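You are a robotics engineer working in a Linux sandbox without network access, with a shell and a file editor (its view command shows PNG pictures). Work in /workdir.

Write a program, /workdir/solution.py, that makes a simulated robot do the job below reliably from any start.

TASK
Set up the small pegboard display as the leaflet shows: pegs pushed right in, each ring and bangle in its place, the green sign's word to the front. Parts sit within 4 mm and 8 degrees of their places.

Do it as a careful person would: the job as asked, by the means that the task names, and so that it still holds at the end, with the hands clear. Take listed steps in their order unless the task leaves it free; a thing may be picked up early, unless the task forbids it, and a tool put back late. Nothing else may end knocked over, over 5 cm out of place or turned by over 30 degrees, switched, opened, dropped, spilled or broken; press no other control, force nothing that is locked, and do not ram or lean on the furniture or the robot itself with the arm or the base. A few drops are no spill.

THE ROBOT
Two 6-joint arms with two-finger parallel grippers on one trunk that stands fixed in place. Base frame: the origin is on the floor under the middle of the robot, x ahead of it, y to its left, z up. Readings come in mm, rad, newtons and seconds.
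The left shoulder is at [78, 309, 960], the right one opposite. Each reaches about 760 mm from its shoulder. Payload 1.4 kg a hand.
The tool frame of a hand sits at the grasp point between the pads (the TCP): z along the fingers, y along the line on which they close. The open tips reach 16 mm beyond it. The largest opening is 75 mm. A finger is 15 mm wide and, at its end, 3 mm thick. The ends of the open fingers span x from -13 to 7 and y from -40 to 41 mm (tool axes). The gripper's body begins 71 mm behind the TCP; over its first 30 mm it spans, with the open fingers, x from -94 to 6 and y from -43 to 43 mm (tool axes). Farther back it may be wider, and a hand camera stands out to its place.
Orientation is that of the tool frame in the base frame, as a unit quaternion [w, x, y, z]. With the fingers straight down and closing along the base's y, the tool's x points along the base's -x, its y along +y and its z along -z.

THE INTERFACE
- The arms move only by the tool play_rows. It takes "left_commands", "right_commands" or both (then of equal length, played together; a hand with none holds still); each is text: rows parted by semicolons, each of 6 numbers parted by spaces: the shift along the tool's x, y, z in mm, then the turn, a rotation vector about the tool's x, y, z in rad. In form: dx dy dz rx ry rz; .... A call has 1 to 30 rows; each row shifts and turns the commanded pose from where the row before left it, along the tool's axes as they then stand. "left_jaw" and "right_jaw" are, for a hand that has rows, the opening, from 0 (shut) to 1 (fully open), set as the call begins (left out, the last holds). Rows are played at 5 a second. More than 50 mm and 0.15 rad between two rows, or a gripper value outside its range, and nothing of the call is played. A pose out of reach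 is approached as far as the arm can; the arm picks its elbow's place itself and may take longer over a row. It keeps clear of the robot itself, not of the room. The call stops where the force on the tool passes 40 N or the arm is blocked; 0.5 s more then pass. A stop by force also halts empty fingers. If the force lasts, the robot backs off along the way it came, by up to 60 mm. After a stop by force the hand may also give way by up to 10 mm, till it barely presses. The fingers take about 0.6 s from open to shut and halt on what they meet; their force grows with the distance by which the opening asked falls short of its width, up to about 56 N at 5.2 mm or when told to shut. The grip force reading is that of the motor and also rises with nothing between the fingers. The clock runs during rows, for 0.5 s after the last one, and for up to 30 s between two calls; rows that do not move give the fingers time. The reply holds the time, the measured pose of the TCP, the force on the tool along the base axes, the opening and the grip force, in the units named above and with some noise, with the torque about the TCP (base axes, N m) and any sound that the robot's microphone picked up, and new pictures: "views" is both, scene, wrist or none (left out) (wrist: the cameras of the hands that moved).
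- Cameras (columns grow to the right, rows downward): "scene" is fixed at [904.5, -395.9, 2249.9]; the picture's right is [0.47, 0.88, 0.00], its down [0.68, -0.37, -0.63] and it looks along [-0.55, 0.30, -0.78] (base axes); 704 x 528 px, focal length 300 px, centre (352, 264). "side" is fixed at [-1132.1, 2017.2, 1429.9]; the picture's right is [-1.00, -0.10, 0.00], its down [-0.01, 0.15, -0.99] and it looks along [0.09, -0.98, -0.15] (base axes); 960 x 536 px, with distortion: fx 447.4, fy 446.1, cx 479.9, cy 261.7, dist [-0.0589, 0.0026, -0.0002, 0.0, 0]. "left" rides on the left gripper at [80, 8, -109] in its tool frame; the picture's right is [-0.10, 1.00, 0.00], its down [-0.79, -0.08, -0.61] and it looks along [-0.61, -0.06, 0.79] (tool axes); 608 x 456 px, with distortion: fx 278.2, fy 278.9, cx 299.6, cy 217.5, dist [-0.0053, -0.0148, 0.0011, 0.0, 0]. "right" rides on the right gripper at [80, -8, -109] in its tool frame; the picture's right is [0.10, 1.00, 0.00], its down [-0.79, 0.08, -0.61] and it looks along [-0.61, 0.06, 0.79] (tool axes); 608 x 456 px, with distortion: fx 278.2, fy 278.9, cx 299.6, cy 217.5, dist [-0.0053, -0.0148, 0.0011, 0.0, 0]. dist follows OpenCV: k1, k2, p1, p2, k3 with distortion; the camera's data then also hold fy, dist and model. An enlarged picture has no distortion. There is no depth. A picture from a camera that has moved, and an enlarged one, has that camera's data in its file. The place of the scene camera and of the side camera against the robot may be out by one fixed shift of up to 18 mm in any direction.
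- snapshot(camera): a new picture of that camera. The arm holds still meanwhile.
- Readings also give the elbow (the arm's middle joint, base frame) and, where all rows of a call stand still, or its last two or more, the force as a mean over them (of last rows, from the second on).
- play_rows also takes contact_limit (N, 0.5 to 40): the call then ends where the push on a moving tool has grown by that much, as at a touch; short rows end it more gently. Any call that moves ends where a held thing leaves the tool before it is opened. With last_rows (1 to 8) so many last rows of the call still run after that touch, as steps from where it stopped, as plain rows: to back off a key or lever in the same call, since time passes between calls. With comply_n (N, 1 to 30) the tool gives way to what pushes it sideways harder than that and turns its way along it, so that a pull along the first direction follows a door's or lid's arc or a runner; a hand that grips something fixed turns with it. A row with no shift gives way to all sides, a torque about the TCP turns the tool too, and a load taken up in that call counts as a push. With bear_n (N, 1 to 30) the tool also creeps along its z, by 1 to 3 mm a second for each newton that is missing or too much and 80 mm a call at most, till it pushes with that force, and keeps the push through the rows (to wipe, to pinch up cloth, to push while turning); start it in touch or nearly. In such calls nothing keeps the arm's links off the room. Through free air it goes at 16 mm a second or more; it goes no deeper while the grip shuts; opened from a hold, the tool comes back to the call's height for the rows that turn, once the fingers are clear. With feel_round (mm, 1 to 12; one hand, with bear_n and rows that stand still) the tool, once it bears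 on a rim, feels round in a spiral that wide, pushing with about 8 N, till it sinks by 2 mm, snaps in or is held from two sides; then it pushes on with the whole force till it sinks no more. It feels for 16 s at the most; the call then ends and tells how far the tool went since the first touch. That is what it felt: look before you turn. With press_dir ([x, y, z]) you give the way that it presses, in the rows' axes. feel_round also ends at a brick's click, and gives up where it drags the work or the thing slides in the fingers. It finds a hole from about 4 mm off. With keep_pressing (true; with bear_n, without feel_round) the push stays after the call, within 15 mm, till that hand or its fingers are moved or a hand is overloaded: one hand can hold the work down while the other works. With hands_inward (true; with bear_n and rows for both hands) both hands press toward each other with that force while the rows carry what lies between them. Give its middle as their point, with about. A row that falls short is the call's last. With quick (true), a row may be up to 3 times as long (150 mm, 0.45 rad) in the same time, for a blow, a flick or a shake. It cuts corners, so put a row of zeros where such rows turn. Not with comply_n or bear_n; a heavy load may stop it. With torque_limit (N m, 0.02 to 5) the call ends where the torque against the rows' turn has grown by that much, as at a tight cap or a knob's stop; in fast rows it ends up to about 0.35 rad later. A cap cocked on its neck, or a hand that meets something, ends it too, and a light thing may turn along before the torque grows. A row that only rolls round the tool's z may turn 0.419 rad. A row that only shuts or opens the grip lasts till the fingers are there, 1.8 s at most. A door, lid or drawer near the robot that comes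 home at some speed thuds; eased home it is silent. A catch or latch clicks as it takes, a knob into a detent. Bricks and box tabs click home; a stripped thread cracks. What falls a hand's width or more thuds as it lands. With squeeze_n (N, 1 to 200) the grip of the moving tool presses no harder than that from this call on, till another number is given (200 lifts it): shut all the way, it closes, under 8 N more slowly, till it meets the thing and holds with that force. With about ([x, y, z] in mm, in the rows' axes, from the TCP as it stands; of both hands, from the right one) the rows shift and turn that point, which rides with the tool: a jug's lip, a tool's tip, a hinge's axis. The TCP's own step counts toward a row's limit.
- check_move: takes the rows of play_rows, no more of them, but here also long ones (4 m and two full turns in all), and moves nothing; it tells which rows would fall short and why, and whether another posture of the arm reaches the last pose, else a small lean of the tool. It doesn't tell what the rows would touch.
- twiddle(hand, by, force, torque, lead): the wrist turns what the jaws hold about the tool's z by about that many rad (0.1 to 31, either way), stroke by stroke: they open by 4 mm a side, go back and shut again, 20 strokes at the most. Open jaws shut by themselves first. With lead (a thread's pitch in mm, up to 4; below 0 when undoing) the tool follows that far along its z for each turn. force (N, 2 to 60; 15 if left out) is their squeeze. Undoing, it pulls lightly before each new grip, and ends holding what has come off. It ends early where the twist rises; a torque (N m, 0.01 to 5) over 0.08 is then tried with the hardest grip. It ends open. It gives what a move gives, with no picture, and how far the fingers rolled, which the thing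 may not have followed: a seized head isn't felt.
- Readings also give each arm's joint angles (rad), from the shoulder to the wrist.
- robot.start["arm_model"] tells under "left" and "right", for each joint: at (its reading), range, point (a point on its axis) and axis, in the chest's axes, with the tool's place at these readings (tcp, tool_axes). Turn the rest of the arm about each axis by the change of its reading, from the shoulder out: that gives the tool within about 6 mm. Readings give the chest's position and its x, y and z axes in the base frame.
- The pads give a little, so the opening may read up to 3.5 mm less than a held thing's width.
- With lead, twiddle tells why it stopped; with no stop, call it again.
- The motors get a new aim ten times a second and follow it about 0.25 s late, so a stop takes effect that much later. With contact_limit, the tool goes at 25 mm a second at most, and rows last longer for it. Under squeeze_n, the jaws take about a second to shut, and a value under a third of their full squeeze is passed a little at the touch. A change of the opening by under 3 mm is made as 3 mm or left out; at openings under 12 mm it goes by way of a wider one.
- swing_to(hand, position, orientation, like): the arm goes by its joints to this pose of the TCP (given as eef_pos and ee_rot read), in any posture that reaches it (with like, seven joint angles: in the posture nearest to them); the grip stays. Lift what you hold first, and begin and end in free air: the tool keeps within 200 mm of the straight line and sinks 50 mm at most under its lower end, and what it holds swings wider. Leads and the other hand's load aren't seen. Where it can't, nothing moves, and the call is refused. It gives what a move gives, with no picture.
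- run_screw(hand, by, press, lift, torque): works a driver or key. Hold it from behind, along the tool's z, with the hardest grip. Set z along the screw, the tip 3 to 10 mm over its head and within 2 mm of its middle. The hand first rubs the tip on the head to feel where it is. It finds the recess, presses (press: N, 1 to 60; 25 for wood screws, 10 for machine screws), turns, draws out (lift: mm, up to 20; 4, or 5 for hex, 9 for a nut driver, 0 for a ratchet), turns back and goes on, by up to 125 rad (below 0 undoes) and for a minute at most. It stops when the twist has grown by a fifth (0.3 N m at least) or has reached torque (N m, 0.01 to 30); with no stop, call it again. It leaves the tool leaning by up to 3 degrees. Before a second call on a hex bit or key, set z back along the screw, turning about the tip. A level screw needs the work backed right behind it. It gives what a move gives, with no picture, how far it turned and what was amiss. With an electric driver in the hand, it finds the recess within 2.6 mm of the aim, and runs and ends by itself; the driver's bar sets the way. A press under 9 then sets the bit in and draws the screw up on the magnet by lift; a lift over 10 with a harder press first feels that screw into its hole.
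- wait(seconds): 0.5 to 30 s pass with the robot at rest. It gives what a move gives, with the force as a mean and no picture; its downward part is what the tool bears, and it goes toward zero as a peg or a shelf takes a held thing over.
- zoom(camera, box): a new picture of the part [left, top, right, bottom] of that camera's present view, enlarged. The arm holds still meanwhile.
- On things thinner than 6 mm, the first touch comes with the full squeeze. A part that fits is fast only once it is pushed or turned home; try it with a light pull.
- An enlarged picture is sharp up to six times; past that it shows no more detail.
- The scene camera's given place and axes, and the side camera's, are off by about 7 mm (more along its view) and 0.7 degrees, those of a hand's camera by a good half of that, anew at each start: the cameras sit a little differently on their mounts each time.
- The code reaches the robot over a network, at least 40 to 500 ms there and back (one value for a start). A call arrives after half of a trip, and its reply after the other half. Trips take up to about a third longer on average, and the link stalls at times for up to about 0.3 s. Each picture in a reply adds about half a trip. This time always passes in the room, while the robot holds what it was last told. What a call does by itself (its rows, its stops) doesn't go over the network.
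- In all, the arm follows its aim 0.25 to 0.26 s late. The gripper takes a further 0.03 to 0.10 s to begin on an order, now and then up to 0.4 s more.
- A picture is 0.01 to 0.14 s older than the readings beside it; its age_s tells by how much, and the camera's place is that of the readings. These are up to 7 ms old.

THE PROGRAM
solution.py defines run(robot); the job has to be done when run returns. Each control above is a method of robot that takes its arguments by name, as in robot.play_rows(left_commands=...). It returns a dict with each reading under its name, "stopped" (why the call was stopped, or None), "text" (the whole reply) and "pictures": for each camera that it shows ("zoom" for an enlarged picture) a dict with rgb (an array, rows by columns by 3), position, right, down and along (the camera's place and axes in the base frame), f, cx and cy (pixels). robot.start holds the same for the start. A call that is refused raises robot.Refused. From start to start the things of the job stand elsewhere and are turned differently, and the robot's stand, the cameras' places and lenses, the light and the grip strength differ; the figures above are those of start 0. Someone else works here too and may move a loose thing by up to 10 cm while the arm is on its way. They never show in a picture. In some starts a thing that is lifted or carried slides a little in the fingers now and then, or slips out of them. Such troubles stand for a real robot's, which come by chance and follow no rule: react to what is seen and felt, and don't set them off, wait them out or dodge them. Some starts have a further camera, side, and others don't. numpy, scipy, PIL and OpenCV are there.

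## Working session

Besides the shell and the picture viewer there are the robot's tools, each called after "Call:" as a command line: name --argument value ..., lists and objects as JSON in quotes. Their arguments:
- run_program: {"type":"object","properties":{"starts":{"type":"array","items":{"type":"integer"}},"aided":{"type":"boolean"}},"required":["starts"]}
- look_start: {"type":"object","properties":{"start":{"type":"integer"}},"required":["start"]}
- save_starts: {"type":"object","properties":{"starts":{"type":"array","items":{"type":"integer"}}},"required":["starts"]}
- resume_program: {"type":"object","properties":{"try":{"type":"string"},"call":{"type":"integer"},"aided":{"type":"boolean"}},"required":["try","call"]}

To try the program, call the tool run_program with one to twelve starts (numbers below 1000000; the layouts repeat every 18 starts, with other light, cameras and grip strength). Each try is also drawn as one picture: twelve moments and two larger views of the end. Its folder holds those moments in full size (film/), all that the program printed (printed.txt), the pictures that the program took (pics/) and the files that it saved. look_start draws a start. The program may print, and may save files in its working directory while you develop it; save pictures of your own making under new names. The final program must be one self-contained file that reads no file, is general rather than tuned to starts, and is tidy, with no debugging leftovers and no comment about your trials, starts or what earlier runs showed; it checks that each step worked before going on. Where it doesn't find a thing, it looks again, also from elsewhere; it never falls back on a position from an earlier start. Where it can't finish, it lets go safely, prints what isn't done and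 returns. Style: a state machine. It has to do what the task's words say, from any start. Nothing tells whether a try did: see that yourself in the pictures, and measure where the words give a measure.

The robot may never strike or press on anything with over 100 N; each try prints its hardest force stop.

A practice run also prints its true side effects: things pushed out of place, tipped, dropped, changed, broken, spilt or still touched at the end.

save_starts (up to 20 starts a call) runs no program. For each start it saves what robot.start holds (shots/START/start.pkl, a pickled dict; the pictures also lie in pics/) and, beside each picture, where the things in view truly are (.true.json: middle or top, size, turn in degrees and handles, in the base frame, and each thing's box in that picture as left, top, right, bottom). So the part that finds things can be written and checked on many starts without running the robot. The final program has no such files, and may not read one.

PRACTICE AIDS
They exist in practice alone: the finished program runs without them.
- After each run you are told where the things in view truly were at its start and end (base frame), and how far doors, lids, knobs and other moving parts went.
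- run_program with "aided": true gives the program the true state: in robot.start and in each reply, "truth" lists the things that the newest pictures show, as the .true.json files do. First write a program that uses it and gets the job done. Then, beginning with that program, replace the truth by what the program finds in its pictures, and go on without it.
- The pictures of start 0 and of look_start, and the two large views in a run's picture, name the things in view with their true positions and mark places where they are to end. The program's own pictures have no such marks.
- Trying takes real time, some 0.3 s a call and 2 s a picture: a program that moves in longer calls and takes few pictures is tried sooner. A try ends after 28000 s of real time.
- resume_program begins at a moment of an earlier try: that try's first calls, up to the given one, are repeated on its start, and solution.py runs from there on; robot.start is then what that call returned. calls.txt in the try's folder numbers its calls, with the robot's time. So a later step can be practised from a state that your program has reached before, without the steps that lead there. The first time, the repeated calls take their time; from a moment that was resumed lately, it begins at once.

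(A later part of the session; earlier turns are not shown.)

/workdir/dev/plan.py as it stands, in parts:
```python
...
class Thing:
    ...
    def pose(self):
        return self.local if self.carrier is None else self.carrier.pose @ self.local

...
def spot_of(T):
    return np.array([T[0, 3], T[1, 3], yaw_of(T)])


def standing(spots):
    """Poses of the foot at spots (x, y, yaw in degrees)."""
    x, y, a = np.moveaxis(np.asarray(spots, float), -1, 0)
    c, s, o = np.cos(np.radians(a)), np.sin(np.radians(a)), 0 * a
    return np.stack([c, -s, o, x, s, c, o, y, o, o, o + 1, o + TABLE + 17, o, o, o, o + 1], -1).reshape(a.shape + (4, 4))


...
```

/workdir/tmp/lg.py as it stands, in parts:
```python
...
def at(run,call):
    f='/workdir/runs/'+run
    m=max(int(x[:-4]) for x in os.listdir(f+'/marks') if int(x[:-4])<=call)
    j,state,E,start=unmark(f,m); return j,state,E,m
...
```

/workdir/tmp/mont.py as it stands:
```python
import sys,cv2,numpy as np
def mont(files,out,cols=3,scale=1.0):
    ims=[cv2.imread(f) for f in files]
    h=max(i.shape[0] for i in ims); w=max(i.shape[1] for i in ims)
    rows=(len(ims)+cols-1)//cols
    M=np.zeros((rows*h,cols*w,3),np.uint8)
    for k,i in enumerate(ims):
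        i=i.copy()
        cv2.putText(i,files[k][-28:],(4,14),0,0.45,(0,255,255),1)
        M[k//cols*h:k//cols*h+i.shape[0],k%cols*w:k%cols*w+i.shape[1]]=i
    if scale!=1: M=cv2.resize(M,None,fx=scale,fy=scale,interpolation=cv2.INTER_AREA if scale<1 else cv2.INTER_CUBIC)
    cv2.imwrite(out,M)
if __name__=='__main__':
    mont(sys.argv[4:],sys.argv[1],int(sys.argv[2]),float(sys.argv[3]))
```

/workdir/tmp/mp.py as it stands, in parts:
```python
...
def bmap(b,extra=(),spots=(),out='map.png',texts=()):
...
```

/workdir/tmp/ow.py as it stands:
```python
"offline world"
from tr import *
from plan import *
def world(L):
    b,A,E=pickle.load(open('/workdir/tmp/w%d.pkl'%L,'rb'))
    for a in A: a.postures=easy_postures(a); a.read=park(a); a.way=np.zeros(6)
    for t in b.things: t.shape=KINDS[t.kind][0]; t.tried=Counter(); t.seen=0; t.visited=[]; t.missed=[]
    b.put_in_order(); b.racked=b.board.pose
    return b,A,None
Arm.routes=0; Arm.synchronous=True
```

```bash
cd /workdir && cat dev/act.py && cat tmp/why.py tmp/mp.py tmp/full.sh tmp/res.sh && grep -n "TRUNK" dev/*.py && ls runs | tail -12 && ls runs/079_start154 | head -20
```

```text
from plan import *
#BEGIN


# ---------------------------------------------------------------- looking

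# How freely a mounted thing may shift (mm) along and turn (degrees) about the display's axes.
PLAY = {"board": (3, 3, 1, 0.3, 1.5, 1), "peg": (4, 0.3, 0.3, 0.1, 1.2, 0.8), "shelf": (3, 0.7, 0.7, 0.5, 2, 1),
        "cone": (2, 2, 0.7, 2, 2, 0.1), "ring": (0.7, 0.7, 2.5, 4, 4, 0.1), "bangle": (4, 1, 0.7, 0.1, 3, 5),
        "sign": (0.7, 4, 1.5, 1.5, 2, 0.5)}
# The same for things that are held, in the tool's axes.
HELD_PLAY = {"peg": (1.2, 0.6, 1.2, 2.5, 5, 0.1), "bangle": (2, 0.8, 2, 4, 2.5, 1.5), "cone": (1.2, 0.6, 1.2, 0.6, 0.8, 0.6)}


class Lost(Trouble):
    """A thing is not where it was thought to be."""

    def __init__(self, thing, text="the %s is not where it was"):
        super().__init__(text % thing.kind)
        self.thing = thing


def around(thing, margin):
    return apply(thing.pose, CORNERS * (thing.shape.half + margin))


def picture(arm, points=None):
    """A picture from the hand at rest, enlarged round some points if they are given."""
    arm.rest(2)
    if points is not None:
        wide = View(arm, arm.robot.start["pictures"][arm.name])
        pixels = np.clip(wide.project(points), 0, wide.size)
        half = np.clip(np.max(np.ptp(pixels, axis=0) / wide.size), 1 / 6, 1) * wide.size / 2
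        middle = np.clip((pixels.min(0) + pixels.max(0)) / 2, half, wide.size - half)
        if half[0] < 0.42 * wide.size[0]:
            box = [int(v) for v in np.r_[middle - half, middle + half]]
            return View(arm, arm.robot.zoom(camera=arm.name, box=box)["pictures"]["zoom"])
    return View(arm, arm.robot.snapshot(camera=arm.name)["pictures"][arm.name])


def looseness(bench, thing, viewer, reach):
    """How freely a thing may shift (mm) and turn (degrees) along and about the axes of a frame, and that frame."""
    if thing.holder:
        play = HELD_PLAY.get(thing.family, (2, 0.8, 2, 1.5, 2.5, 1.5))
        return play if thing.holder is viewer else (2, 2, 2, 1.5, 1.5, 1.5), thing.holder.pose @ shift(z=8)
    if thing.carrier is None:
        return resting_play(thing.kind, thing.pose, reach)
    pivot = apply(thing.pose, {"board": (0, 0, -105), "peg": (0, 0, 28)}.get(thing.family, (0, 0, 0)))
    scale = max(reach / 9, 1) ** np.array([1, 1, 0, 0, 0, 1]) if thing is bench.board else 1
    return np.multiply(PLAY[thing.family], scale), pose(bench.foot.pose[:3, :3], pivot)


def sight(bench, thing, views, reach=6.0):
    """Refits a thing where it is thought to be; tells whether the pictures bear it out, or None if it is hidden."""
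    ringed = thing.kind == "cone" and len(bench.riders(thing)) > 1
    T, screens = thing.pose, bench.screens(*bench.riders(thing) if ringed else [thing], size=0)
    play, frame = looseness(bench, thing, views[0].arm, reach)

    def variants(best):
        """Other poses to start from: a held thing may have swivelled or slid between the pads, long things also fit
        fairly well when slid along, a cone may stand on the rim of its recess, and holes are found only from close by."""
        S, slips, poor = best.pose, [], best.merit < (0.55 if ringed else 0.88 if thing.kind == "shelf" else 0.7)
        if thing.holder and (thing.kind == "peg" or poor):
            slips = [turn("y", a) for a in (-16, -8, 8, 16)]
            if poor:
                slips += [turn("y", a) for a in (-32, -24, 24, 32)] + [shift(-6), shift(6), shift(z=6), shift(z=12)]
                slips += [turn("x", a) for a in (-4, 4) if thing.kind == "peg"]
            slips = [frame @ slip @ inv(frame) @ T for slip in slips]
        if thing.kind == "peg":
            return slips + [S @ shift(z=z) for z in (-5, 5)]
        if thing.kind == "cone" and thing.carrier is bench.shelf:
            return [T @ shift(z=-22) @ turn(axis, a) @ shift(z=24) for axis in "xy" for a in (-9, 9)]
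        if thing.carrier is bench.foot:
            ticks = 7 * np.arange(-(reach // 7), reach // 7 + 1)
            return [T @ shift(x, y) for x in ticks for y in ticks]
        slides = (-30, -20, -10, 10, 20, 30) if thing.carrier is None else (-6, 6) * (thing.kind == "sign")
        return slips + [S @ shift(y=y) for y in slides if thing.shape.half[1] > 60]

    # Between the fingers the glossy cone shows hardly any colour, and its outline may fade away.
    glossy = thing.kind == "cone" and thing.holder
    colour = None if ringed or glossy else thing.colour
    found = careful_fit(RINGED if ringed else thing.shape, colour, T, views, play, reach, screens, frame, variants)
    away = np.linalg.norm(found.pose[:3, 3] - T[:3, 3])
    if found.seen < 24:
        return None
    if found.merit < 0.48 + np.clip(0.03 * (away - 3), 0, 0.2):
        return None if glossy else False
    if thing.holder is views[0].arm and thing.kind != "peg":
        # A part that is half hidden is measured worse than it was in free air.
        thing.seen = max(thing.seen, found.seen)
        if found.seen < 0.8 * thing.seen and away < 4:
            return True
    if thing.carrier is bench.foot:
        bench.foot.put(standing(spot_of(found.pose @ inv(SEAT))))
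    thing.put(found.pose, thing.carrier)
    return True


def track(bench, thing, views, reach=6.0):
    """Sights a thing, and widens the search as long as the pictures speak against it."""
    shows = sight(bench, thing, views, reach)
    if shows is False and reach < (20 if thing.shape.half.max() > 100 else 12):
        return track(bench, thing, views, reach + min(reach, 8) + 2)
    return shows


def relocate(bench, thing, views, area):
    """Searches an area of the bench for a thing that has been moved or has fallen; tells whether it was found."""
    others = [t.pose[:3, 3] for t in bench.things if t is not thing and t.kind == thing.kind]
    screens, best, T = bench.screens(*bench.riders(thing)), 0.55, None
    for way in range(len(KINDS[thing.kind][2])):
        for found in find(thing.kind, views, area, len(others) + 1, screens, way=way):
            if all(np.linalg.norm(found.pose[:3, 3] - p) > 15 for p in others):
                fits = [refine(thing.kind, found.pose, [view], screens, 3.0) for view in views]
                support = sum(f.support * f.seen for f in fits) / (sum(f.seen for f in fits) + 15)
                if support > best:
                    best, T = support, found.pose
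    if T is None:
        return False
    if thing.kind == "sign":
        T = faced(T, views, screens)
    if thing.carrier is bench.foot:
        T = max(T @ thing.likes(), key=lambda S: S[:3, 0] @ thing.pose[:3, 0])
        bench.foot.put(standing(spot_of(T @ inv(SEAT))))
    thing.put(T, bench.foot if thing.carrier is bench.foot else None)
    return True


def vantage(arm, point, direction, distance, solids, screens):
    """A posture from which the hand's camera sees a point from about a direction and a distance."""
    random = np.random.default_rng(2)
    n = 4000
    back = unit(unit(np.array(direction, float)) + random.normal(0, 0.3, (n, 3)))
    away = distance * random.uniform(0.8, 1.4, n)
    across = unit(np.cross(back, random.normal(0, 1, (n, 3))))
    cameras = np.tile(np.eye(4), (n, 1, 1))
    cameras[:, :3] = np.stack([across, np.cross(-back, across), -back, point + away[:, None] * back], -1)
    q = arm.solve(cameras @ turn("x", -20) @ inv(arm.mount))
    cost = np.sum((back - unit(np.array(direction, float))) ** 2, 1) * 8 + np.log(away / distance) ** 2 * 6 + 0.1 * np.abs(q[:, 5])
    order = np.array([k for k in np.argsort(cost) if arm.room(q[k]) > 0.08][:300], int)
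    if len(order):
        order = order[(arm.clearance(q[order], solids) > 24) & (arm.apart(q[order]) > 40)]
    for k in order:
        if not hidden(cameras[k, :3, 3], point[None], screens)[0]:
            return q[k]
    return None


# ---------------------------------------------------------------- handling

FRICTION = 0.42
WEIGHTS = {"foot": 7.5, "board": 5.7, "shelf": 0.65, "sign": 0.9, "bangle": 0.2}


def holds(arm, grip):
    return grip.width - 4.5 < arm.gap < grip.width + 3


def attach(bench, thing, T, arm, grip):
    """Notes that an arm has taken a thing which lay at T; the pads have centred it."""
    local = inv(arm.pose) @ T
    local[1, 3] -= apply(local, grip.pose[:3, 3])[1]
    thing.put(arm.pose @ local, arm)
    thing.grip, thing.seen, thing.failures = grip, 0, 0
    thing.tried[arm, grip] += 1
    bear(bench, thing)


def bear(bench, thing):
    """Has the arm allow for the bulk and the weight of what it holds."""
    arm = thing.holder
    arm.load = np.vstack([rider.balls(inv(arm.pose) @ rider.pose) for rider in bench.riders(thing)])
    arm.forces = {"weight": (thing.local[:3, 3], WEIGHTS.get(thing.family, 0.1) * UP)}


def unload(arm):
    arm.load, arm.forces = np.zeros((0, 4)), {}


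def move(arm, goal, step=15.0, **options):
    """Moves straight to a pose; a stop on the way is a trouble."""
    if not arm.line(goal, step, **options) or arm.short_of(goal):
        raise Trouble("the %s arm was held up" % arm.name)


def yield_to(arm, goal, step=4.0):
    """Aims at a pose without leading the joints, so that what the hand touches can guide it."""
    if not arm.send(arm.spaced([arm.aim(arm.to_read(arm.solve(goal)))], step)):
        raise Trouble("the %s arm was stopped" % arm.name)


def close_in(arm, goal, back, tolerance=1.2):
    """Brings the fingers exactly to a pose, from a direction; if they land on something, they back off and aim anew."""
    for again, limit in ((False, 3.5), (True, 6.0)):
        if again:
            move(arm, moved(arm.pose, 9 * back), 10.0)
            arm.settle(moved(goal, 11 * back), (0, 0, 10), 1.5, 25.0)
        move(arm, moved(goal, 3 * back), 10.0)
        if arm.settle(goal, (0, 0, 10), tolerance, 25.0) < limit:
            return
    raise Trouble("the fingers of the %s hand do not get to their place" % arm.name)


def tilted(thing, place, vertex, shift_by, about_x, about_y):
    """The tool pose with the held thing near its place, tilted about one of its vertices."""
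    return place @ pose(p=np.add(vertex, shift_by)) @ turn("x", about_x) @ turn("y", about_y) @ pose(p=-vertex) @ inv(thing.local)


def seat_board(arm, board, place):
    """Puts one corner of the tilted board into the slot, against its corner, and then rights the board."""
    vertex = np.array([-9, 130 * arm.sign, -117.5])
    tip, weight = apply(board.local, vertex), arm.forces["weight"]

    def at(x, y, depth, about_x, about_y):
        return tilted(board, place, vertex, (x, y * arm.sign, 28 - depth), -about_x * arm.sign, -about_y)

    move(arm, at(4, -5, -8, 3, 10))
    arm.settle(at(4, -5, -8, 3, 10), tip, 1.5, 100)
    move(arm, at(4, -5, 8, 3, 10), 3.0, learn=0)
    arm.forces["press"] = (tip, place[:3, :3] @ [-1.5, 1.5 * arm.sign, -1.5])
    for step in ((8, 3, 10), (9, 3, 7), (11, 3, 4), (13, 3, 2), (14, 3, 0), (15, 2, 0), (17, 1, 0), (22, 0, 0), (30, 0, 0)):
        yield_to(arm, at(0, 0, *step))
    arm.forces = {"weight": weight}
    yield_to(arm, at(0, 0, 40, 0, 0))
    arm.forces = {"press": (np.zeros(3), -12 * UP)}
    arm.rest()


def rock_down(arm, board, place):
    """Holds a board that binds right over its slot and rocks it, so that it goes down."""
    home, arm.forces = place @ inv(board.local), {"press": (np.zeros(3), -2 * UP)}
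    arm.rest()
    wiggle(arm, np.zeros(3), moved(home, (arm.pose - home)[2, 3] * UP), moved(home, -2 * UP), place[:3, :2].T, 4.0)
    arm.rest(2)


def seat_sign(arm, sign, place):
    """Lays the front lip of the tilted sign against the board's face and then rights the sign."""
    side = np.sign(inv(sign.local)[1, 3] - 100 * inv(sign.local)[1, 2] + 1e-6)
    vertex = np.array([-9.8, 70 * side, -22.3])
    tip = apply(sign.local, vertex)

    def at(x, depth, about_x, about_y):
        return tilted(sign, place, vertex, (x, 0, 14 - depth), -about_x * side, -about_y)

    move(arm, at(-5, -4, 2, 13))
    arm.settle(at(-5, -4, 2, 13), tip, 0.8, 70)
    for step in ((-5, 5.5, 2, 13), (3.5, 6, 2, 13), (3.5, 6.5, 2, 7), (3, 7.5, 2, 2), (3, 8, 2, 0), (2, 9, 1, 0),
                 (1.5, 11, 0, 0), (0.8, 13, 0, 0)):
        move(arm, at(*step), 3.0, learn=0)


def give(bench, peg):
    """How far the board may lean back at the height of a peg before it stands firm."""
    return 2.0 + 0.03 * (peg.pose[2, 3] - bench.foot.pose[2, 3])


def sunk(peg, view, place):
    """How deep a peg is in its hole, told by how much of its thin end shows against the board."""
    near, z = unit(apply(inv(peg.pose), view.eye) * [1, 1, 0]), np.arange(23.5, 38.6, 0.5)
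    lines = [apply(peg.pose, 4.9 * near + z[:, None] * UP), apply(peg.pose, 7 * near + (z[:, None] - 22) * UP),
             apply(place, circle(21.5 * UP, *np.eye(3)[:2], 15.0, len(z))[0])]
    end, body, board = tint(view.sample(view.blurred(0.5), np.array(lines))) * [0.3, 1, 1]
    showing = np.linalg.norm(end - np.median(board, 0), axis=1) - np.linalg.norm(end - np.median(body, 0), axis=1)
    return 38.8 - z[np.cumsum(np.r_[0, showing[:-1]]).argmax()]


def wiggle(arm, point, start, end, across, sway, phase=0.0, rows=28):
    """Goes from one pose to another while the wrist sways a point of the tool to all sides in the plane of two axes."""
    n = np.arange(1, rows + 1)
    heading, size = phase + np.pi * n / rows, sway * np.sin(np.pi * n / 3.5)
    path = arm.solve(np.array([moved(end, max(0, 1 - 1.4 * k / rows) * (start - end)[:3, 3]) for k in n]))
    levers = across @ jacobian(arm.base, arm.q, apply(arm.pose, point))[:3, 3:5]
    path[:, 3:5] += np.c_[np.cos(heading), np.sin(heading)] * size[:, None] @ np.linalg.pinv(levers, 0.15).T
    commands = arm.lead(path)[0][1::2]
    if not arm.send(np.vstack([arm.spaced(commands[:1], 30.0), commands[1:]])):
        raise Trouble("the %s arm was stopped" % arm.name)


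def seat_peg(bench, arm, peg, place):
    """Rubs the peg's tip lightly on the hole and works it in; after a miss it backs off and aims anew.

    place() gives the peg's present place. Positions are those of the tip, from the mouth of the hole."""
    def at(position):
        return place() @ pose(p=position - 17.3 * UP) @ inv(peg.local)

    def tip():
        return apply(peg.local, (0, 0, 38.8))

    def look():
        view = picture(arm, apply(peg.pose, CORNERS * [60, 60, 42] + [0, 0, 10]))
        if not holds(arm, peg.grip):
            raise Lost(peg)
        if not track(bench, bench.board, [view]):
            raise Lost(bench.board)
        sight(bench, peg, [view], 4.0)
        return view, apply(inv(place()) @ arm.pose, tip()) - 21.5 * UP

    # One camera tells the distance along its line of sight least well; a touch shows where the face seems to be.
    face, drift = -0.9, np.zeros(3)
    for attempt in range(7):
        move(arm, at(-5 * UP), 6.0, learn=0)
        ray = 21.5 * UP - apply(inv(place()), look()[0].eye)
        mouth = face * ray / ray[2]
        arm.settle(at(mouth - 1.5 * UP), tip(), 0.7, 20.0, tries=7)
        start, reached, stalls = mouth - drift, 0.0, 0
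        arm.forces["press"] = (tip(), 1.0 * place()[:3, 2])
        while stalls < (3 if reached else 1):
            end = start + UP * (min(6.5, 17.5 - reached) if reached else give(bench, peg) / 2)
            wiggle(arm, tip(), at(start), at(end), place()[:3, :2].T, 3.3 + 0.3 * attempt + stalls, 0.9 * (attempt + stalls))
            view, start = look()
            depth = sunk(peg, view, place())
            if min(depth, start[2] + 1.5) > 12:
                return
            entered = depth > 2.9 or (min(depth, start[2]) > 1.1 and np.hypot(*start[:2]) < 1.6)
            stalls, reached = (0, depth) if entered and depth > reached + 1 else (stalls + 1, reached)
        del arm.forces["press"]
        move(arm, moved(arm.pose, -(reached + 4) * place()[:3, 2]), 3.0, learn=0)
        if not reached:
            face = (face + np.clip(start[2], -2.5, 1.5)) / 2
            drift = np.clip(0.5 * drift + 0.3 * (start - mouth), -2, 2) * [1, 1, 0]
    raise Trouble("a peg does not find its hole")


def press_peg(bench, arm, peg, place, extra):
    """Pushes a peg right in with the tips of the shut fingers, which sway so that it does not bind."""
    axis, R, tip = place[:3, 2], arm.pose[:3, :3], np.array([5.0, 0, 16])
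    home = pose(R, apply(place, (0, 0, -39)) - 1.5 * UP - R @ tip)
    clear = moved(home, (min((inv(place) @ peg.pose)[2, 3], 0) - 3.5) * axis)
    move(arm, moved(clear, -7 * axis))
    arm.grip(0, rows=4)
    arm.settle(clear, tip, 1.0, 10.0)
    wiggle(arm, tip, clear, moved(home, (0.75 * give(bench, peg) + extra) * axis), place[:3, :2].T, 1.5, rows=21)


def shove(arm, start, by):
    """Pushes slowly with the tips of the shut fingers from a pose on, and draws them back."""
    close_in(arm, start, -start[:3, 2], 0.8)
    for goal in (moved(start, by), moved(start, UP)):
        move(arm, goal, 1.5, learn=0)


def lower(arm, thing, place, heights=(4.0, 0.0), push=0.0):
    """Brings the held thing down to its place, centring it at each of some heights, and pushes it on (N)."""
    goal, middle = place @ inv(thing.local), thing.local[:3, 3]
    move(arm, moved(goal, (heights[0] + 2) * UP), 6.0)
    for height in heights:
        limit, tries = (2.5 + 0.1 * height, 10) if height > 0 else (4.0, 3)
        if all(arm.settle(moved(goal, height * UP), middle, 0.8, 30.0, np.diag([1, 1, 0.6]), tries) > limit for _ in range(2)):
            raise Trouble("the %s does not come down to its place" % thing.kind)
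    if push:
        arm.forces["press"] = (middle, -push * UP)
        arm.rest(3)


def drag(arm, foot, grip, way):
    """Slides the pinched foot along a way of spots. The arm bears part of its weight and makes up for the friction."""
    soles, ahead, aim = CORNERS[::2] * [50, 135, 17], np.zeros(3), spot_of(foot.pose)
    local = inv(arm.pose) @ foot.pose
    lift = 3.0 if abs(grip.pose[1, 3]) > 60 else 5.0
    shares = np.maximum(WEIGHTS["foot"] - lift * (1 + soles[:, 1] * grip.pose[1, 3] / 135 ** 2), 0) / 4
    for spot in list(way[4:-2:4]) + [way[-1]] * 3:
        headings = unit(apply(standing(spot), soles) - apply(foot.pose, soles))
        arm.forces = dict(enumerate(zip(apply(local, soles), FRICTION * shares[:, None] * headings)))
        arm.forces["weight"] = (np.array([0, 0, 12.0]), lift * UP)
        path = arm.solve(standing(sweep(aim, spot + ahead)[1:]) @ inv(local))
        if arm.room(path).min() < -0.02 or not arm.follow(path, 6.0, learn=0):
            return
        aim = spot + ahead
        foot.put(standing(spot_of(arm.pose @ local)))
        lag = spot_gap(spot_of(foot.pose), spot)
        if not holds(arm, grip) or np.any(np.abs(lag) > [35, 35, 14]):
            return
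        if np.all(spot == way[-1]) and np.all(np.abs(lag) < [3, 4, 1.2]):
            return
        ahead = np.clip(ahead + 0.8 * lag, [-20, -20, -10], [20, 20, 10])
"why is a station infeasible for a grip"
from lg import *
np.set_printoptions(precision=2,suppress=True,linewidth=200)
def why(arm,grip,station,solids,top=3):
    tools=station.poses@grip.pose; stops=station.stops(tools); q=arm.solve(stops); room=arm.room(q)
    free=arm.clearances(q,solids,grip.opening,np.zeros((0,4)))
    jump=np.abs(q-q[0]).max((0,2))
    score=np.minimum(room.min(0)*50,free.min((0,2)))
    for k in np.argsort(-score)[:top]:
        i=np.unravel_index(free[:,k].argmin(),free[:,k].shape)
        s=solids[i[1]-3] if i[1]>2 else None
        print('  like',k,'room',room[:,k],'free',free[:,k].min(1),'jump %.2f'%jump[k],'worst',i[1],'' if s is None else (type(s).__name__,getattr(s,'half',None),s.pose[:3,3] if hasattr(s,'pose') else ''))
if __name__=='__main__':
    j,state,E,m=at(sys.argv[1],int(sys.argv[2])); print(state,m,spot_of(j.bench.foot.pose))
    th=j.step.thing; plan=j.transfer()
    if th.holder:
        arm=th.holder; g=Grip(inv(th.local),th.grip.opening,th.grip.width)
        print('measured'); why(arm,g,plan.goal,plan.later)
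        print('nominal'); why(arm,th.grip,plan.goal,plan.later)
        print(plan.placing(arm,[g]).min(),plan.placing(arm,[th.grip]).min(),plan.handing(arm,g)[0],plan.handing(arm,th.grip)[0])
    else:
        st,grips=source(j.bench,th)
        for arm in j.arms:
            for n,g in enumerate(grips):
                print(arm.name,n,end=''); why(arm,g,st,plan.solids,1)
"map of a bench"
from ow import *
def bmap(b,extra=(),spots=(),out='map.png',texts=()):
    G=ground(100,900,-620,620,1.5,TABLE+6); im=np.full(G.shape[:2]+(3,),255,np.uint8)
    for s in b.clutter[:1]: im[s.distance(G)<0]=(200,200,200)
    for s in extra: im[s.distance(G)<0]=(200,230,255)
    for s in b.solids(clutter=False): im[s.distance(G)<0]=(90,90,90)
    im=np.ascontiguousarray(im[::-1,::-1])
    px=lambda p:(int(im.shape[1]-1-(p[1]+620)/1.5),int(im.shape[0]-1-(p[0]-100)/1.5))
    for t in b.things: cv2.putText(im,t.kind[:4],px(t.pose[:3,3]),0,.4,(0,0,200),1)
    for T,c in spots: cv2.circle(im,px(T[:3,3]),4,(0,160,0) if np.isfinite(c) else (0,0,255),-1)
    for x in range(200,900,100): cv2.putText(im,str(x),px((x,615)),0,.35,(0,0,0),1)
    for y in range(-600,601,100): cv2.putText(im,str(y),px((105,y)),0,.35,(0,0,0),1)
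    cv2.imwrite(out,im)
#!/bin/bash
# usage: full.sh 'stop expression'
cat > /workdir/solution.py <<EOT
import sys; sys.path.insert(0,'/workdir/dev')
from dbg import *
def run(robot):
    begin(robot,lambda j,s: $1)
EOT
#!/bin/bash
# usage: res.sh folder call 'stop expression' ['before statement']
cat > /workdir/solution.py <<EOT
import sys; sys.path.insert(0,'/workdir/dev')
from dbg import *
def before(j):
    ${4:-pass}
def run(robot):
    resume(robot,'$1',$2,lambda j,s: $3,before)
EOT
dev/core.py:265:TRUNK = [Box(shift(0, 0, 830), (162, 520, 28)), Box(shift(-60, 0, 1200), (55, 70, 330)),
dev/core.py:364:        robot = [table, least_distance(centres[..., 4:, :], radii[4:] + 14 * (radii[4:] > 35), TRUNK), own.min((-1, -2))]
dev/job.py:630:            q = vantage(arm, apply(board.pose, (-30, 0, 15)), direction, 290.0, bench.solids(), TRUNK)
dev/plan.py:154:        return TRUNK[:1] + [s for t in self.things if t not in without and t.shape.half.max() > size for s in t.screens()]
dev/plan.py:356:    screens = TRUNK[:1] + [solid for solid in solids if type(solid) is Box and solid.half.max() > 115]
077_start148
077_start149
077_start150
078_start10
079_start151
079_start152
079_start153
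079_start154
079_start155
079_start156
079_start157
079_start161
calls.txt
film
film.png
log.pkl
log.txt
marks
pics
printed.txt
s0080.jpg
s0083.jpg
s0090.jpg
s0093.jpg
s0096.jpg
s0099.jpg
s0113.jpg
s0117.jpg
s0120.jpg
s0127.jpg
s0130.jpg
s0133.jpg
```

```bash
cd /workdir && cat dev/dbg.py tmp/lg.py; sed -n 255,275p dev/core.py; ls runs/079_start154/marks | tr '\n' ' ' | cut -c1-900; echo; head -c 3000 runs/079_start154/log.txt
```

```text
"development only: logs, marks and resumes"
import os; os.environ["OMP_NUM_THREADS"]=os.environ["OPENBLAS_NUM_THREADS"]="1"
import sys,os,time,pickle,traceback,json,glob; sys.path.insert(0,'/workdir/tmp')
import core,see,find,plan,act,job
from job import *
from rec import Rec
cv2.setNumThreads(1)
G=type('G',(),dict(E=None,robot=None,job=None,t0=time.time(),pic=0,stop=None,fits=[]))
SAVE_SIGHTS=True
NAME={'foot':'display foot','board':'small pegboard','shelf':'ring shelf','peg':'display peg','cone':'ring cone','ring':'wide band ring','bangle':'resin bangle','sign':'header sign'}
def _lost(s,thing,text='the %s is not where it was'): Trouble.__init__(s,text%getattr(thing,'kind','?')); s.thing=thing
Lost.__init__=_lost
def P(*a):
    with open('log.txt','a') as f: print('[%d]'%G.robot.n,*a,file=f)
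def truth_of(thing,T=None):
    T=thing.pose if T is None else T
    c=[t for t in (G.robot.truth or []) if t['name']==NAME[thing.family] and 'centre' in t]
    if not c or G.E is None: return None
    p=apply(G.E,T[:3,3]); t=min(c,key=lambda t:np.linalg.norm(p-t['centre']))
    return t,p-t['centre']
def align(bench):
    src=[];dst=[]; G.E=np.eye(4)
    f=truth_of(bench.foot)
    if f is None: G.E=None; return
    G.E=pose(p=-f[1])
    for it in range(3):
        src=[];dst=[]
        for th in bench.things:
            r=truth_of(th)
            if r is not None and np.linalg.norm(r[1])<(16,6,3)[it] and th.kind!='board': src.append(th.pose[:3,3]); dst.append(r[0]['centre'])
        if len(src)<3: return
        src=np.array(src);dst=np.array(dst); a=src-src.mean(0); b=dst-dst.mean(0)
        R=turn('z',np.degrees(np.arctan2((a[:,0]*b[:,1]-a[:,1]*b[:,0]).sum(),(a[:,:2]*b[:,:2]).sum())))
        G.E=pose(p=dst.mean(0)*[1,1,0])@R@pose(p=-src.mean(0)*[1,1,0])
    P('aligned',len(src),np.abs(apply(G.E,src)-dst).max(0))
_fit=see.careful_fit
def fit_(*a,**k):
    f=_fit(*a,**k); G.fits=G.fits[-8:]+[(f,a[:8])]; return f
act.careful_fit=fit_
_sight=act.sight
def sight_(bench,thing,views,*a,**k):
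    T0=thing.pose; G.fits=[]; ok=_sight(bench,thing,views,*a,**k); f,args=min(G.fits,key=lambda x:np.abs(x[0].pose-thing.pose).sum()); r=truth_of(thing,f.pose); v=views[-1]
    fr=thing.holder.pose if thing.holder else np.eye(4)
    d=fr[:3,:3].T@(f.pose[:3,3]-T0[:3,3]); w=np.degrees(fr[:3,:3].T@log(f.pose[:3,:3]@T0[:3,:3].T))
    P('  sight',thing.kind,'held' if thing.holder else '','' if ok else 'FAILED','sup %.2f/%.2f n %d'%(f.support,f.edges,f.seen),'d',d.round(1),w.round(1),'' if r is None else 'err %s'%r[1].round(1))
    if not hasattr(v,'im'): v.im=v.rgb[...,::-1].copy(); v.no=G.robot.n
    p,px,n,b=outline(args[0],f.pose,v,args[6] if len(args)>6 else ())
    for u in px: cv2.circle(v.im,(int(u[0]*8),int(u[1]*8)),8,(0,0,255) if thing.holder else (0,255,0),-1,cv2.LINE_AA,3)
    cv2.imwrite('s%04d.jpg'%v.no,v.im)
    if SAVE_SIGHTS:
        import copy,types
        w=copy.copy(v); w.arm=types.SimpleNamespace(grey=v.arm.grey,name=v.arm.name); w.blurs={}; del w.im
        w.rgb=cv2.imencode('.png',v.rgb,[cv2.IMWRITE_PNG_COMPRESSION,1])[1]; w.open=cv2.imencode('.png',v.open)[1]
        os.makedirs('sights',exist_ok=True)
        pickle.dump(dict(view=w,kind=thing.kind,args=args[:3]+(None,)+args[4:],pose=f.pose,held=bool(thing.holder),truth=r and r[0],E=G.E),open('sights/%d_%s.pkl'%(v.no,thing.kind),'wb'))
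    return ok
act.sight=job.sight=sight_
_sunk=act.sunk
def sunk_(peg,view,place):
    r=_sunk(peg,view,place); P('  sunk %.1f'%r,apply(inv(place),apply(peg.pose,(0,0,38.8)))-[0,0,21.5],'tilt',np.degrees(inv(place)[:2,:3]@peg.pose[:3,2]).round(1)); return r
act.sunk=sunk_
_settle=Arm.settle
def settle_(s,*a,**k):
    n=G.robot.n; r=_settle(s,*a,**k); P('  settle %.2f in %d'%(r,G.robot.n-n)); return r
Arm.settle=settle_
_take=Arm.take
def take_(s,r):
    x=[l for l in r['text'].split('\n') if l.strip() and not l.startswith(('clock','left_','right_','chest','head','truth')) and 'joints allow' not in l and 'stops so far' not in l]
    if r['stopped'] or x: P('  !',s.name,r['stopped'],' '.join(x)[:300])
    return _take(s,r)
Arm.take=take_
_grip=Arm.grip
def grip_(s,gap,*a,**k):
    _grip(s,gap,*a,**k)
    if gap==0: P('  grip',s.name,s.gap)
Arm.grip=grip_
def ALL(t): return GRIPS[t.family]+RIGHTING.get(t.family,[])
def statics(j): return (j.bench.clutter+[a.postures for a in j.arms]) if j.bench else []
def mark(j,state):
    if j.bench is None: return
    st=statics(j)
    if not os.path.exists('static.pkl'): pickle.dump((st,G.robot.start),open('static.pkl','wb'))
    class Pk(pickle.Pickler):
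        def persistent_id(s,o):
            if o is G.robot: return 'robot'
            for k,x in enumerate(st):
                if o is x: return k
    for a in j.arms: a.reply=None
    os.makedirs('marks',exist_ok=True)
    f='marks/%d.pkl'%G.robot.n
    if not os.path.exists(f): Pk(open(f,'wb')).dump((j,state,G.E))
def unmark(folder,call,robot=None):
    st,start=pickle.load(open(folder+'/static.pkl','rb'))
    class U(pickle.Unpickler):
        def persistent_load(s,o): return robot if o=='robot' else st[o]
    j,state,E=U(open('%s/marks/%d.pkl'%(folder,call),'rb')).load()
    same=lambda t,g:next((h for h in ALL(t) if g is not None and np.allclose(h.pose,g.pose) and h.places==g.places),g)
    for t in j.bench.things: t.shape=KINDS[t.kind][0]; t.grip=same(t,t.grip); t.visited=getattr(t,'visited',[]); t.missed=getattr(t,'missed',[]); t.failures=getattr(t,'failures',0)
    if j.meeting and j.step and j.meeting[1]: j.meeting[1]=same(j.step.thing,j.meeting[1])
    j.visits=getattr(j,'visits',Counter()); j.untidy=getattr(j,'untidy',[])
    for s in j.steps: s.pushes=getattr(s,'pushes',0); s.early=getattr(s,'early',False); s.rests=getattr(s,'rests',0)
    return j,state,E,start
_enter=Job.enter
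def enter_(j,state):
    mark(j,state); t=time.process_time()
    if G.stop and G.stop(j,state): return None
    P(state.name,j.step.thing.kind if j.step else '','%.0fs'%(time.time()-G.t0))
    n=_enter(j,state)
    if n is State.RECOVER: P('  TROUBLE',j.trouble,[f.name for f in traceback.extract_tb(j.trouble.__traceback__)][1:]); j.trouble.__traceback__=None
    if state is State.SURVEY and j.bench: align(j.bench); P('foot',spot_of(j.bench.foot.pose))
    th=j.step.thing if j.step else None
    if state is State.INSPECT: P('  inspect',' '.join('%s %.1f/%.0f'%(s.thing.kind,*s.misfit()) for s in j.steps if s.placed))
    if state is State.PICK and th.holder: P('  by',th.holder.name,ALL(th).index(th.grip))
    if state is State.CHECK: P('  misfit %.1f mm %.1f deg'%j.step.misfit(),(inv(j.step.host.pose)@th.pose-j.step.local)[:3,3])
    if state is State.SLIDE: P('  foot',spot_of(j.bench.foot.pose),'goal',j.course[-1])
    return n
Job.enter=enter_
def begin(robot,stop=None):
    G.robot=Rec(robot); G.stop=stop; G.job=Job(G.robot)
    try: G.job.run()
    finally: G.robot.save()
def resume(robot,folder,call,stop=None,before=None):
    G.robot=Rec(robot); G.stop=stop
    G.job,state,G.E,G.robot.start=unmark('/workdir/runs/'+folder,call,G.robot); G.robot.n=call
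    if before: state=before(G.job) or state
    try: G.job.run(state)
    finally: G.robot.save()
"offline access to a run: job state at a mark and arm poses at calls"
import sys; sys.path.insert(0,'/workdir/dev')
from dbg import *
import os
def at(run,call):
    f='/workdir/runs/'+run
    m=max(int(x[:-4]) for x in os.listdir(f+'/marks') if int(x[:-4])<=call)
    j,state,E,start=unmark(f,m); return j,state,E,m
def replay(run,c0,c1):
    j,state,E,m=at(run,c0)
    for e in pickle.load(open('/workdir/runs/%s/log.pkl'%run,'rb')):
        if m<e['n']<=c1:
            if 'left_eef_pos' in e['r']:
                for a in j.arms: a.update(e['r'])
            if e['n']>=c0: yield e,j

def sighting(path):
    d=pickle.load(open(path,'rb')); v=d['view']; v.rgb=cv2.imdecode(v.rgb,1); v.open=v.free(); return d
def views_of(run):
    f='/workdir/runs/'+run; log=pickle.load(open(f+'/log.pkl','rb')); pics=sorted(glob.glob(f+'/pics/*.json'),key=lambda p:int(os.path.basename(p).split('_')[0]))
    shots=[e for e in log if e['name'] in('zoom','snapshot')]; out={}
    for e,p in zip(shots,pics[-len(shots):]):
        for e2,j in replay(run,e['n']-1,e['n']): pass
        d=json.load(open(p)); d['rgb']=cv2.imread(p[:-4]+'png')[...,::-1]
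        out[e['n']]=View(next(a for a in j.arms if a.name==e['kw']['camera']),d),j
    return out
        near = np.all((solid.high > low) & (solid.low < high), 1)
        if near.any():
            found[..., k] = (solid.distance(centres[..., near, :]) - radii[near]).min(-1)
    return found


def least_distance(centres, radii, solids):
    return distances(centres, radii, solids).min(-1, initial=30.0)


TRUNK = [Box(shift(0, 0, 830), (162, 520, 28)), Box(shift(-60, 0, 1200), (55, 70, 330)),
         Box(shift(60, 300, 900), (50, 50, 65)), Box(shift(60, -300, 900), (50, 50, 65))]


# ---------------------------------------------------------------- one arm

class Trouble(Exception):
    """A step could not be done as planned."""


BAND = np.array([3.0, 12.5, 6.0, 11.0, 7.5, 5.5]) / 1000
1009.pkl 1025.pkl 1027.pkl 1049.pkl 1063.pkl 1065.pkl 1088.pkl 1104.pkl 1106.pkl 1122.pkl 113.pkl 1136.pkl 1138.pkl 1156.pkl 1169.pkl 1171.pkl 1191.pkl 1204.pkl 1206.pkl 1226.pkl 1239.pkl 1241.pkl 125.pkl 1265.pkl 127.pkl 1278.pkl 1280.pkl 1297.pkl 1311.pkl 1313.pkl 1338.pkl 144.pkl 156.pkl 158.pkl 183.pkl 196.pkl 198.pkl 217.pkl 237.pkl 239.pkl 264.pkl 278.pkl 280.pkl 307.pkl 329.pkl 331.pkl 341.pkl 354.pkl 356.pkl 381.pkl 398.pkl 400.pkl 416.pkl 431.pkl 433.pkl 454.pkl 477.pkl 491.pkl 493.pkl 515.pkl 528.pkl 530.pkl 551.pkl 564.pkl 566.pkl 588.pkl 601.pkl 603.pkl 625.pkl 638.pkl 640.pkl 663.pkl 677.pkl 679.pkl 710.pkl 722.pkl 724.pkl 745.pkl 758.pkl 76.pkl 760.pkl 782.pkl 796.pkl 798.pkl 822.pkl 834.pkl 836.pkl 856.pkl 869.pkl 871.pkl 88.pkl 887.pkl 90.pkl 900.pkl 902.pkl 928.pkl 940.pkl 942.pkl 965.pkl 982.pkl 984.pkl 

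[0] SURVEY  0s
[76] aligned 15 [0.89 0.67 1.33]
[76] foot [ 660.55  -49.63 -174.05]
[76] PREPARE  405s
[76] PICK orange 448s
[80]   sight orange   sup 0.64/0.89 n 241 d [ 0.8  0.3 -0.3] [-0.2 -0.1  0. ] err [ 1.3 -0.3  0.5]
[83]   sight orange   sup 0.51/0.87 n 210 d [-0.5 -0.1  0. ] [-0.3 -0.1 -0. ] err [ 0.9 -0.4  0.6]
[85]   settle 1.14 in 1
[86]   grip right 5.8
[88]   by right 2
[88] CARRY orange 489s
[90]   sight orange held  sup 0.52/0.79 n 157 d [-1.6 -0.1 -1.7] [-3.5 -0.2  0.6] err [1.4 0.3 0.8]
[90] PLACE orange 502s
[93]   sight orange held  sup 0.63/0.90 n 155 d [ 0.2 -0.2 -0.4] [-0.3  0.3 -0. ] err [-0.5  1.  -0.6]
[96]   sight orange held  sup 0.56/0.90 n 153 d [-0.1  0.1  0.2] [ 0.1 -0.1  0. ] err [-0.1  0.9 -0.3]
[97]   settle 1.46 in 1
[99]   sight orange held  sup 0.54/0.90 n 154 d [ 0.  -0.  -0.1] [-0. -0. -0.] err [-1.1  0.9 -0.2]
[106]   settle 0.56 in 6
[107]   settle 0.63 in 1
[113]   sight orange   sup 0.58/0.85 n 236 d [-0.3  0.2 -0.5] [ 0.3  0.3 -0.2] err [-1.   1.   0.6]
[113] CHOOSE orange 531s
[113] PREPARE orange 531s
[113] PICK teal 531s
[117]   sight teal   sup 0.95/0.95 n 239 d [1.  0.6 1.5] [-0.4 -0.1  0. ] err [1.  0.3 0.2]
[120]   sight teal   sup 0.78/0.89 n 221 d [-0.5  0.3  0.7] [-0.1  0.  -0. ] err [0.6 0.6 0.9]
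[122]   settle 0.77 in 1
[123]   grip right 5.5
[125]   by right 7
[125] CARRY teal 546s
[127]   sight teal held  sup 0.77/0.85 n 164 d [-1.1  0.6 -1.9] [ 4.8 -0.3 -0.6] err [ 1.1 -0.5  0.6]
[127] PLACE teal 550s
[130]   sight teal held  sup 0.80/0.87 n 162 d [ 0.4  0.3 -0.5] [-0.   0.2  0.1] err [0.6 0.7 0.1]
[133]   sight teal held  sup 0.75/0.88 n 162 d [ 0.   0.1 -0.1] [-0.   0.1  0. ] err [ 0.3  0.7 -0.1]
[135]   settle 0.77 in 1
[138]   settle 0.92 in 3
[144]   sight teal   sup 0.79/0.80 n 240 d [ 0.  -0.1 -0.1] [ 0.1  0.5 -0.3] err [0.4 0.9 0.6]
[144] CHOOSE teal 572s
[144] PREPARE teal 572s
[144] PICK pink 572s
[148]   sight pink   sup 0.91/0.90 n 230 d [0.4 0.  0.1] [-0.6 -0.1  0.2] err [-1.6 98.7  1. ]
[151]   sight pink   sup 0.86/0.80 n 215 d [ 0.2  0.7 -0.5] [ 0.1 -0.2  0. ] err [-1.4 99.4  0.5]
[153]   settle 1.16 in 1
[154]   grip right 5.0
[156]   by right 8
[156] CARRY pink 587s
[158]   sight pink held  sup 0.81/0.70 n 156 d [-1.   0.7 -3.4] [ 7.2 -1.5 -1. ] err [-5.6 99.9 58.7]
[158] PLACE pink 590s
[161]   sight pink held  sup 0.81/0.79 n 155 d [ 0.7  0.4 -0.9] [0.1 0.2 0.3] err [88.6 -9.3 65.6]
[164]   sight pink held  sup 0.82/0.73 n 155 d [ 0.4  0.1 -0.6] [-0.   0.2  0.2] err [ 93.2 -10.   24.6]
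[167]   settle 1.41 in 3
[169]   sight pink held  sup 0.82/0.77 n 154 d [-0.2  0.   0.3] [-0.  -0.1 -0.1] err [ 91.5 -10.6  21.7]
[174]   settle 0.59 in 4
[177]   settle 1.36 in 3
[183]   sight pink   sup 0.79/0.72 n 232 d [ 0.9  0.  -0.1] [-0.3 -0.5  0. ] err [ 92.  -10.    1.2]
[183] CHOOSE pink 620s
[183] PREPARE pink 620s
[183] PICK purple 620s
[187]   sight purple   sup 0.87/0.88 n 232 d [ 1.8 -0.1  0.6] [-1.1  0.2 -0.6] err [ 1.8 -0.7  0.4]
[190]   sight purple   sup 0.87/0.93 n 2
```

```bash
cd /workdir && grep -E "^\[[0-9]+\] (PICK|SLIDE|PREPARE)|foot \[|by |TROUB" runs/079_start154/log.txt | grep -v PREPARE | head -50 | cut -c1-140; cd tmp; cat > t154.py <<'EOF'
from lg import *
from mp import bmap
np.set_printoptions(precision=1,suppress=True,linewidth=200)
ims=[]
for c in (76,431,454,491,528):
    j,state,E,m=at('079_start154',c)
    print(c,m,state,spot_of(j.bench.foot.pose),j.corners, [ (t.kind,t.pose[:2,3].round()) for t in j.bench.things if t.kind in('pink',)])
    ko=[Box(S, FOOT.half + 10) for S in standing(j.course[::-2])] if len(j.course) else []
    bmap(j.bench,ko,out='map%d.png'%c)
EOF
export OMP_NUM_THREADS=1 OPENBLAS_NUM_THREADS=1; python t154.py; python mont.py map.png 2 0.9 map76.png map431.png map454.png map491.png
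```

```text
[76] foot [ 660.55  -49.63 -174.05]
[76] PICK orange 448s
[88]   by right 2
[113] PICK teal 531s
[125]   by right 7
[144] PICK pink 572s
[156]   by right 8
[183] PICK purple 620s
[196]   by right 8
[217] PICK purple 663s
[237]   by left 3
[264] PICK cone 720s
[278]   by right 6
[307] PICK cone 782s
[329]   TROUBLE the cone is not where it was ['pick']
[341] PICK ring 826s
[354]   by right 7
[381] PICK cone 875s
[398]   by right 16
[416] PICK ring 922s
[431]   by right 10
[454] SLIDE board 968s
[477]   foot [ 665.22  -67.39 -173.92] goal [ 508.   -224.63  -44.  ]
[477] PICK pink 999s
[491]   by right 9
[515] PICK pink 1043s
[528]   by right 4
[551] PICK pink 1082s
[564]   by right 9
[588] PICK pink 1121s
[601]   by right 4
[625] PICK pink 1158s
[638]   by right 9
[663] PICK pink 1197s
[677]   by right 4
[710] PICK pink 1245s
[722]   by right 9
[745] PICK pink 1285s
[758]   by right 4
[782] PICK pink 1325s
[796]   by right 9
[822] PICK pink 1369s
[834]   by right 9
[856] PICK pink 1408s
[869]   by right 4
[887] PICK pink 1449s
[900]   by right 4
[928] PICK pink 1495s
[940]   by right 9
[965] PICK pink 1541s
76 76 State.PREPARE [ 660.6  -49.6 -174. ] None [('pink', array([ 528., -226.]))]
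431 431 State.CARRY [ 660.6  -49.6 -174. ] [array([ 662. ,  -89.6, -174. ]), array([662. , -89.6, -24. ]), array([ 508. , -224.6,  -44. ])] [('pink', array([ 623., -333.]))]
454 454 State.CHOOSE [ 660.6  -49.6 -174. ] [array([ 662. ,  -89.6, -174. ]), array([662. , -89.6, -24. ]), array([ 508. , -224.6,  -44. ])] [('pink', array([ 623., -333.]))]
491 491 State.CARRY [ 665.2  -67.4 -173.9] [array([ 656. , -107.4, -173.9]), array([ 656. , -107.4,  -24. ]), array([ 524. , -212.4,  -44. ])] [('pink', array([ 620., -335.]))]
528 528 State.CARRY [ 665.2  -67.4 -173.9] [array([ 656. , -107.4, -173.9]), array([ 656. , -107.4,  -24. ]), array([ 524. , -212.4,  -44. ])] [('pink', array([535., -56.]))]
```

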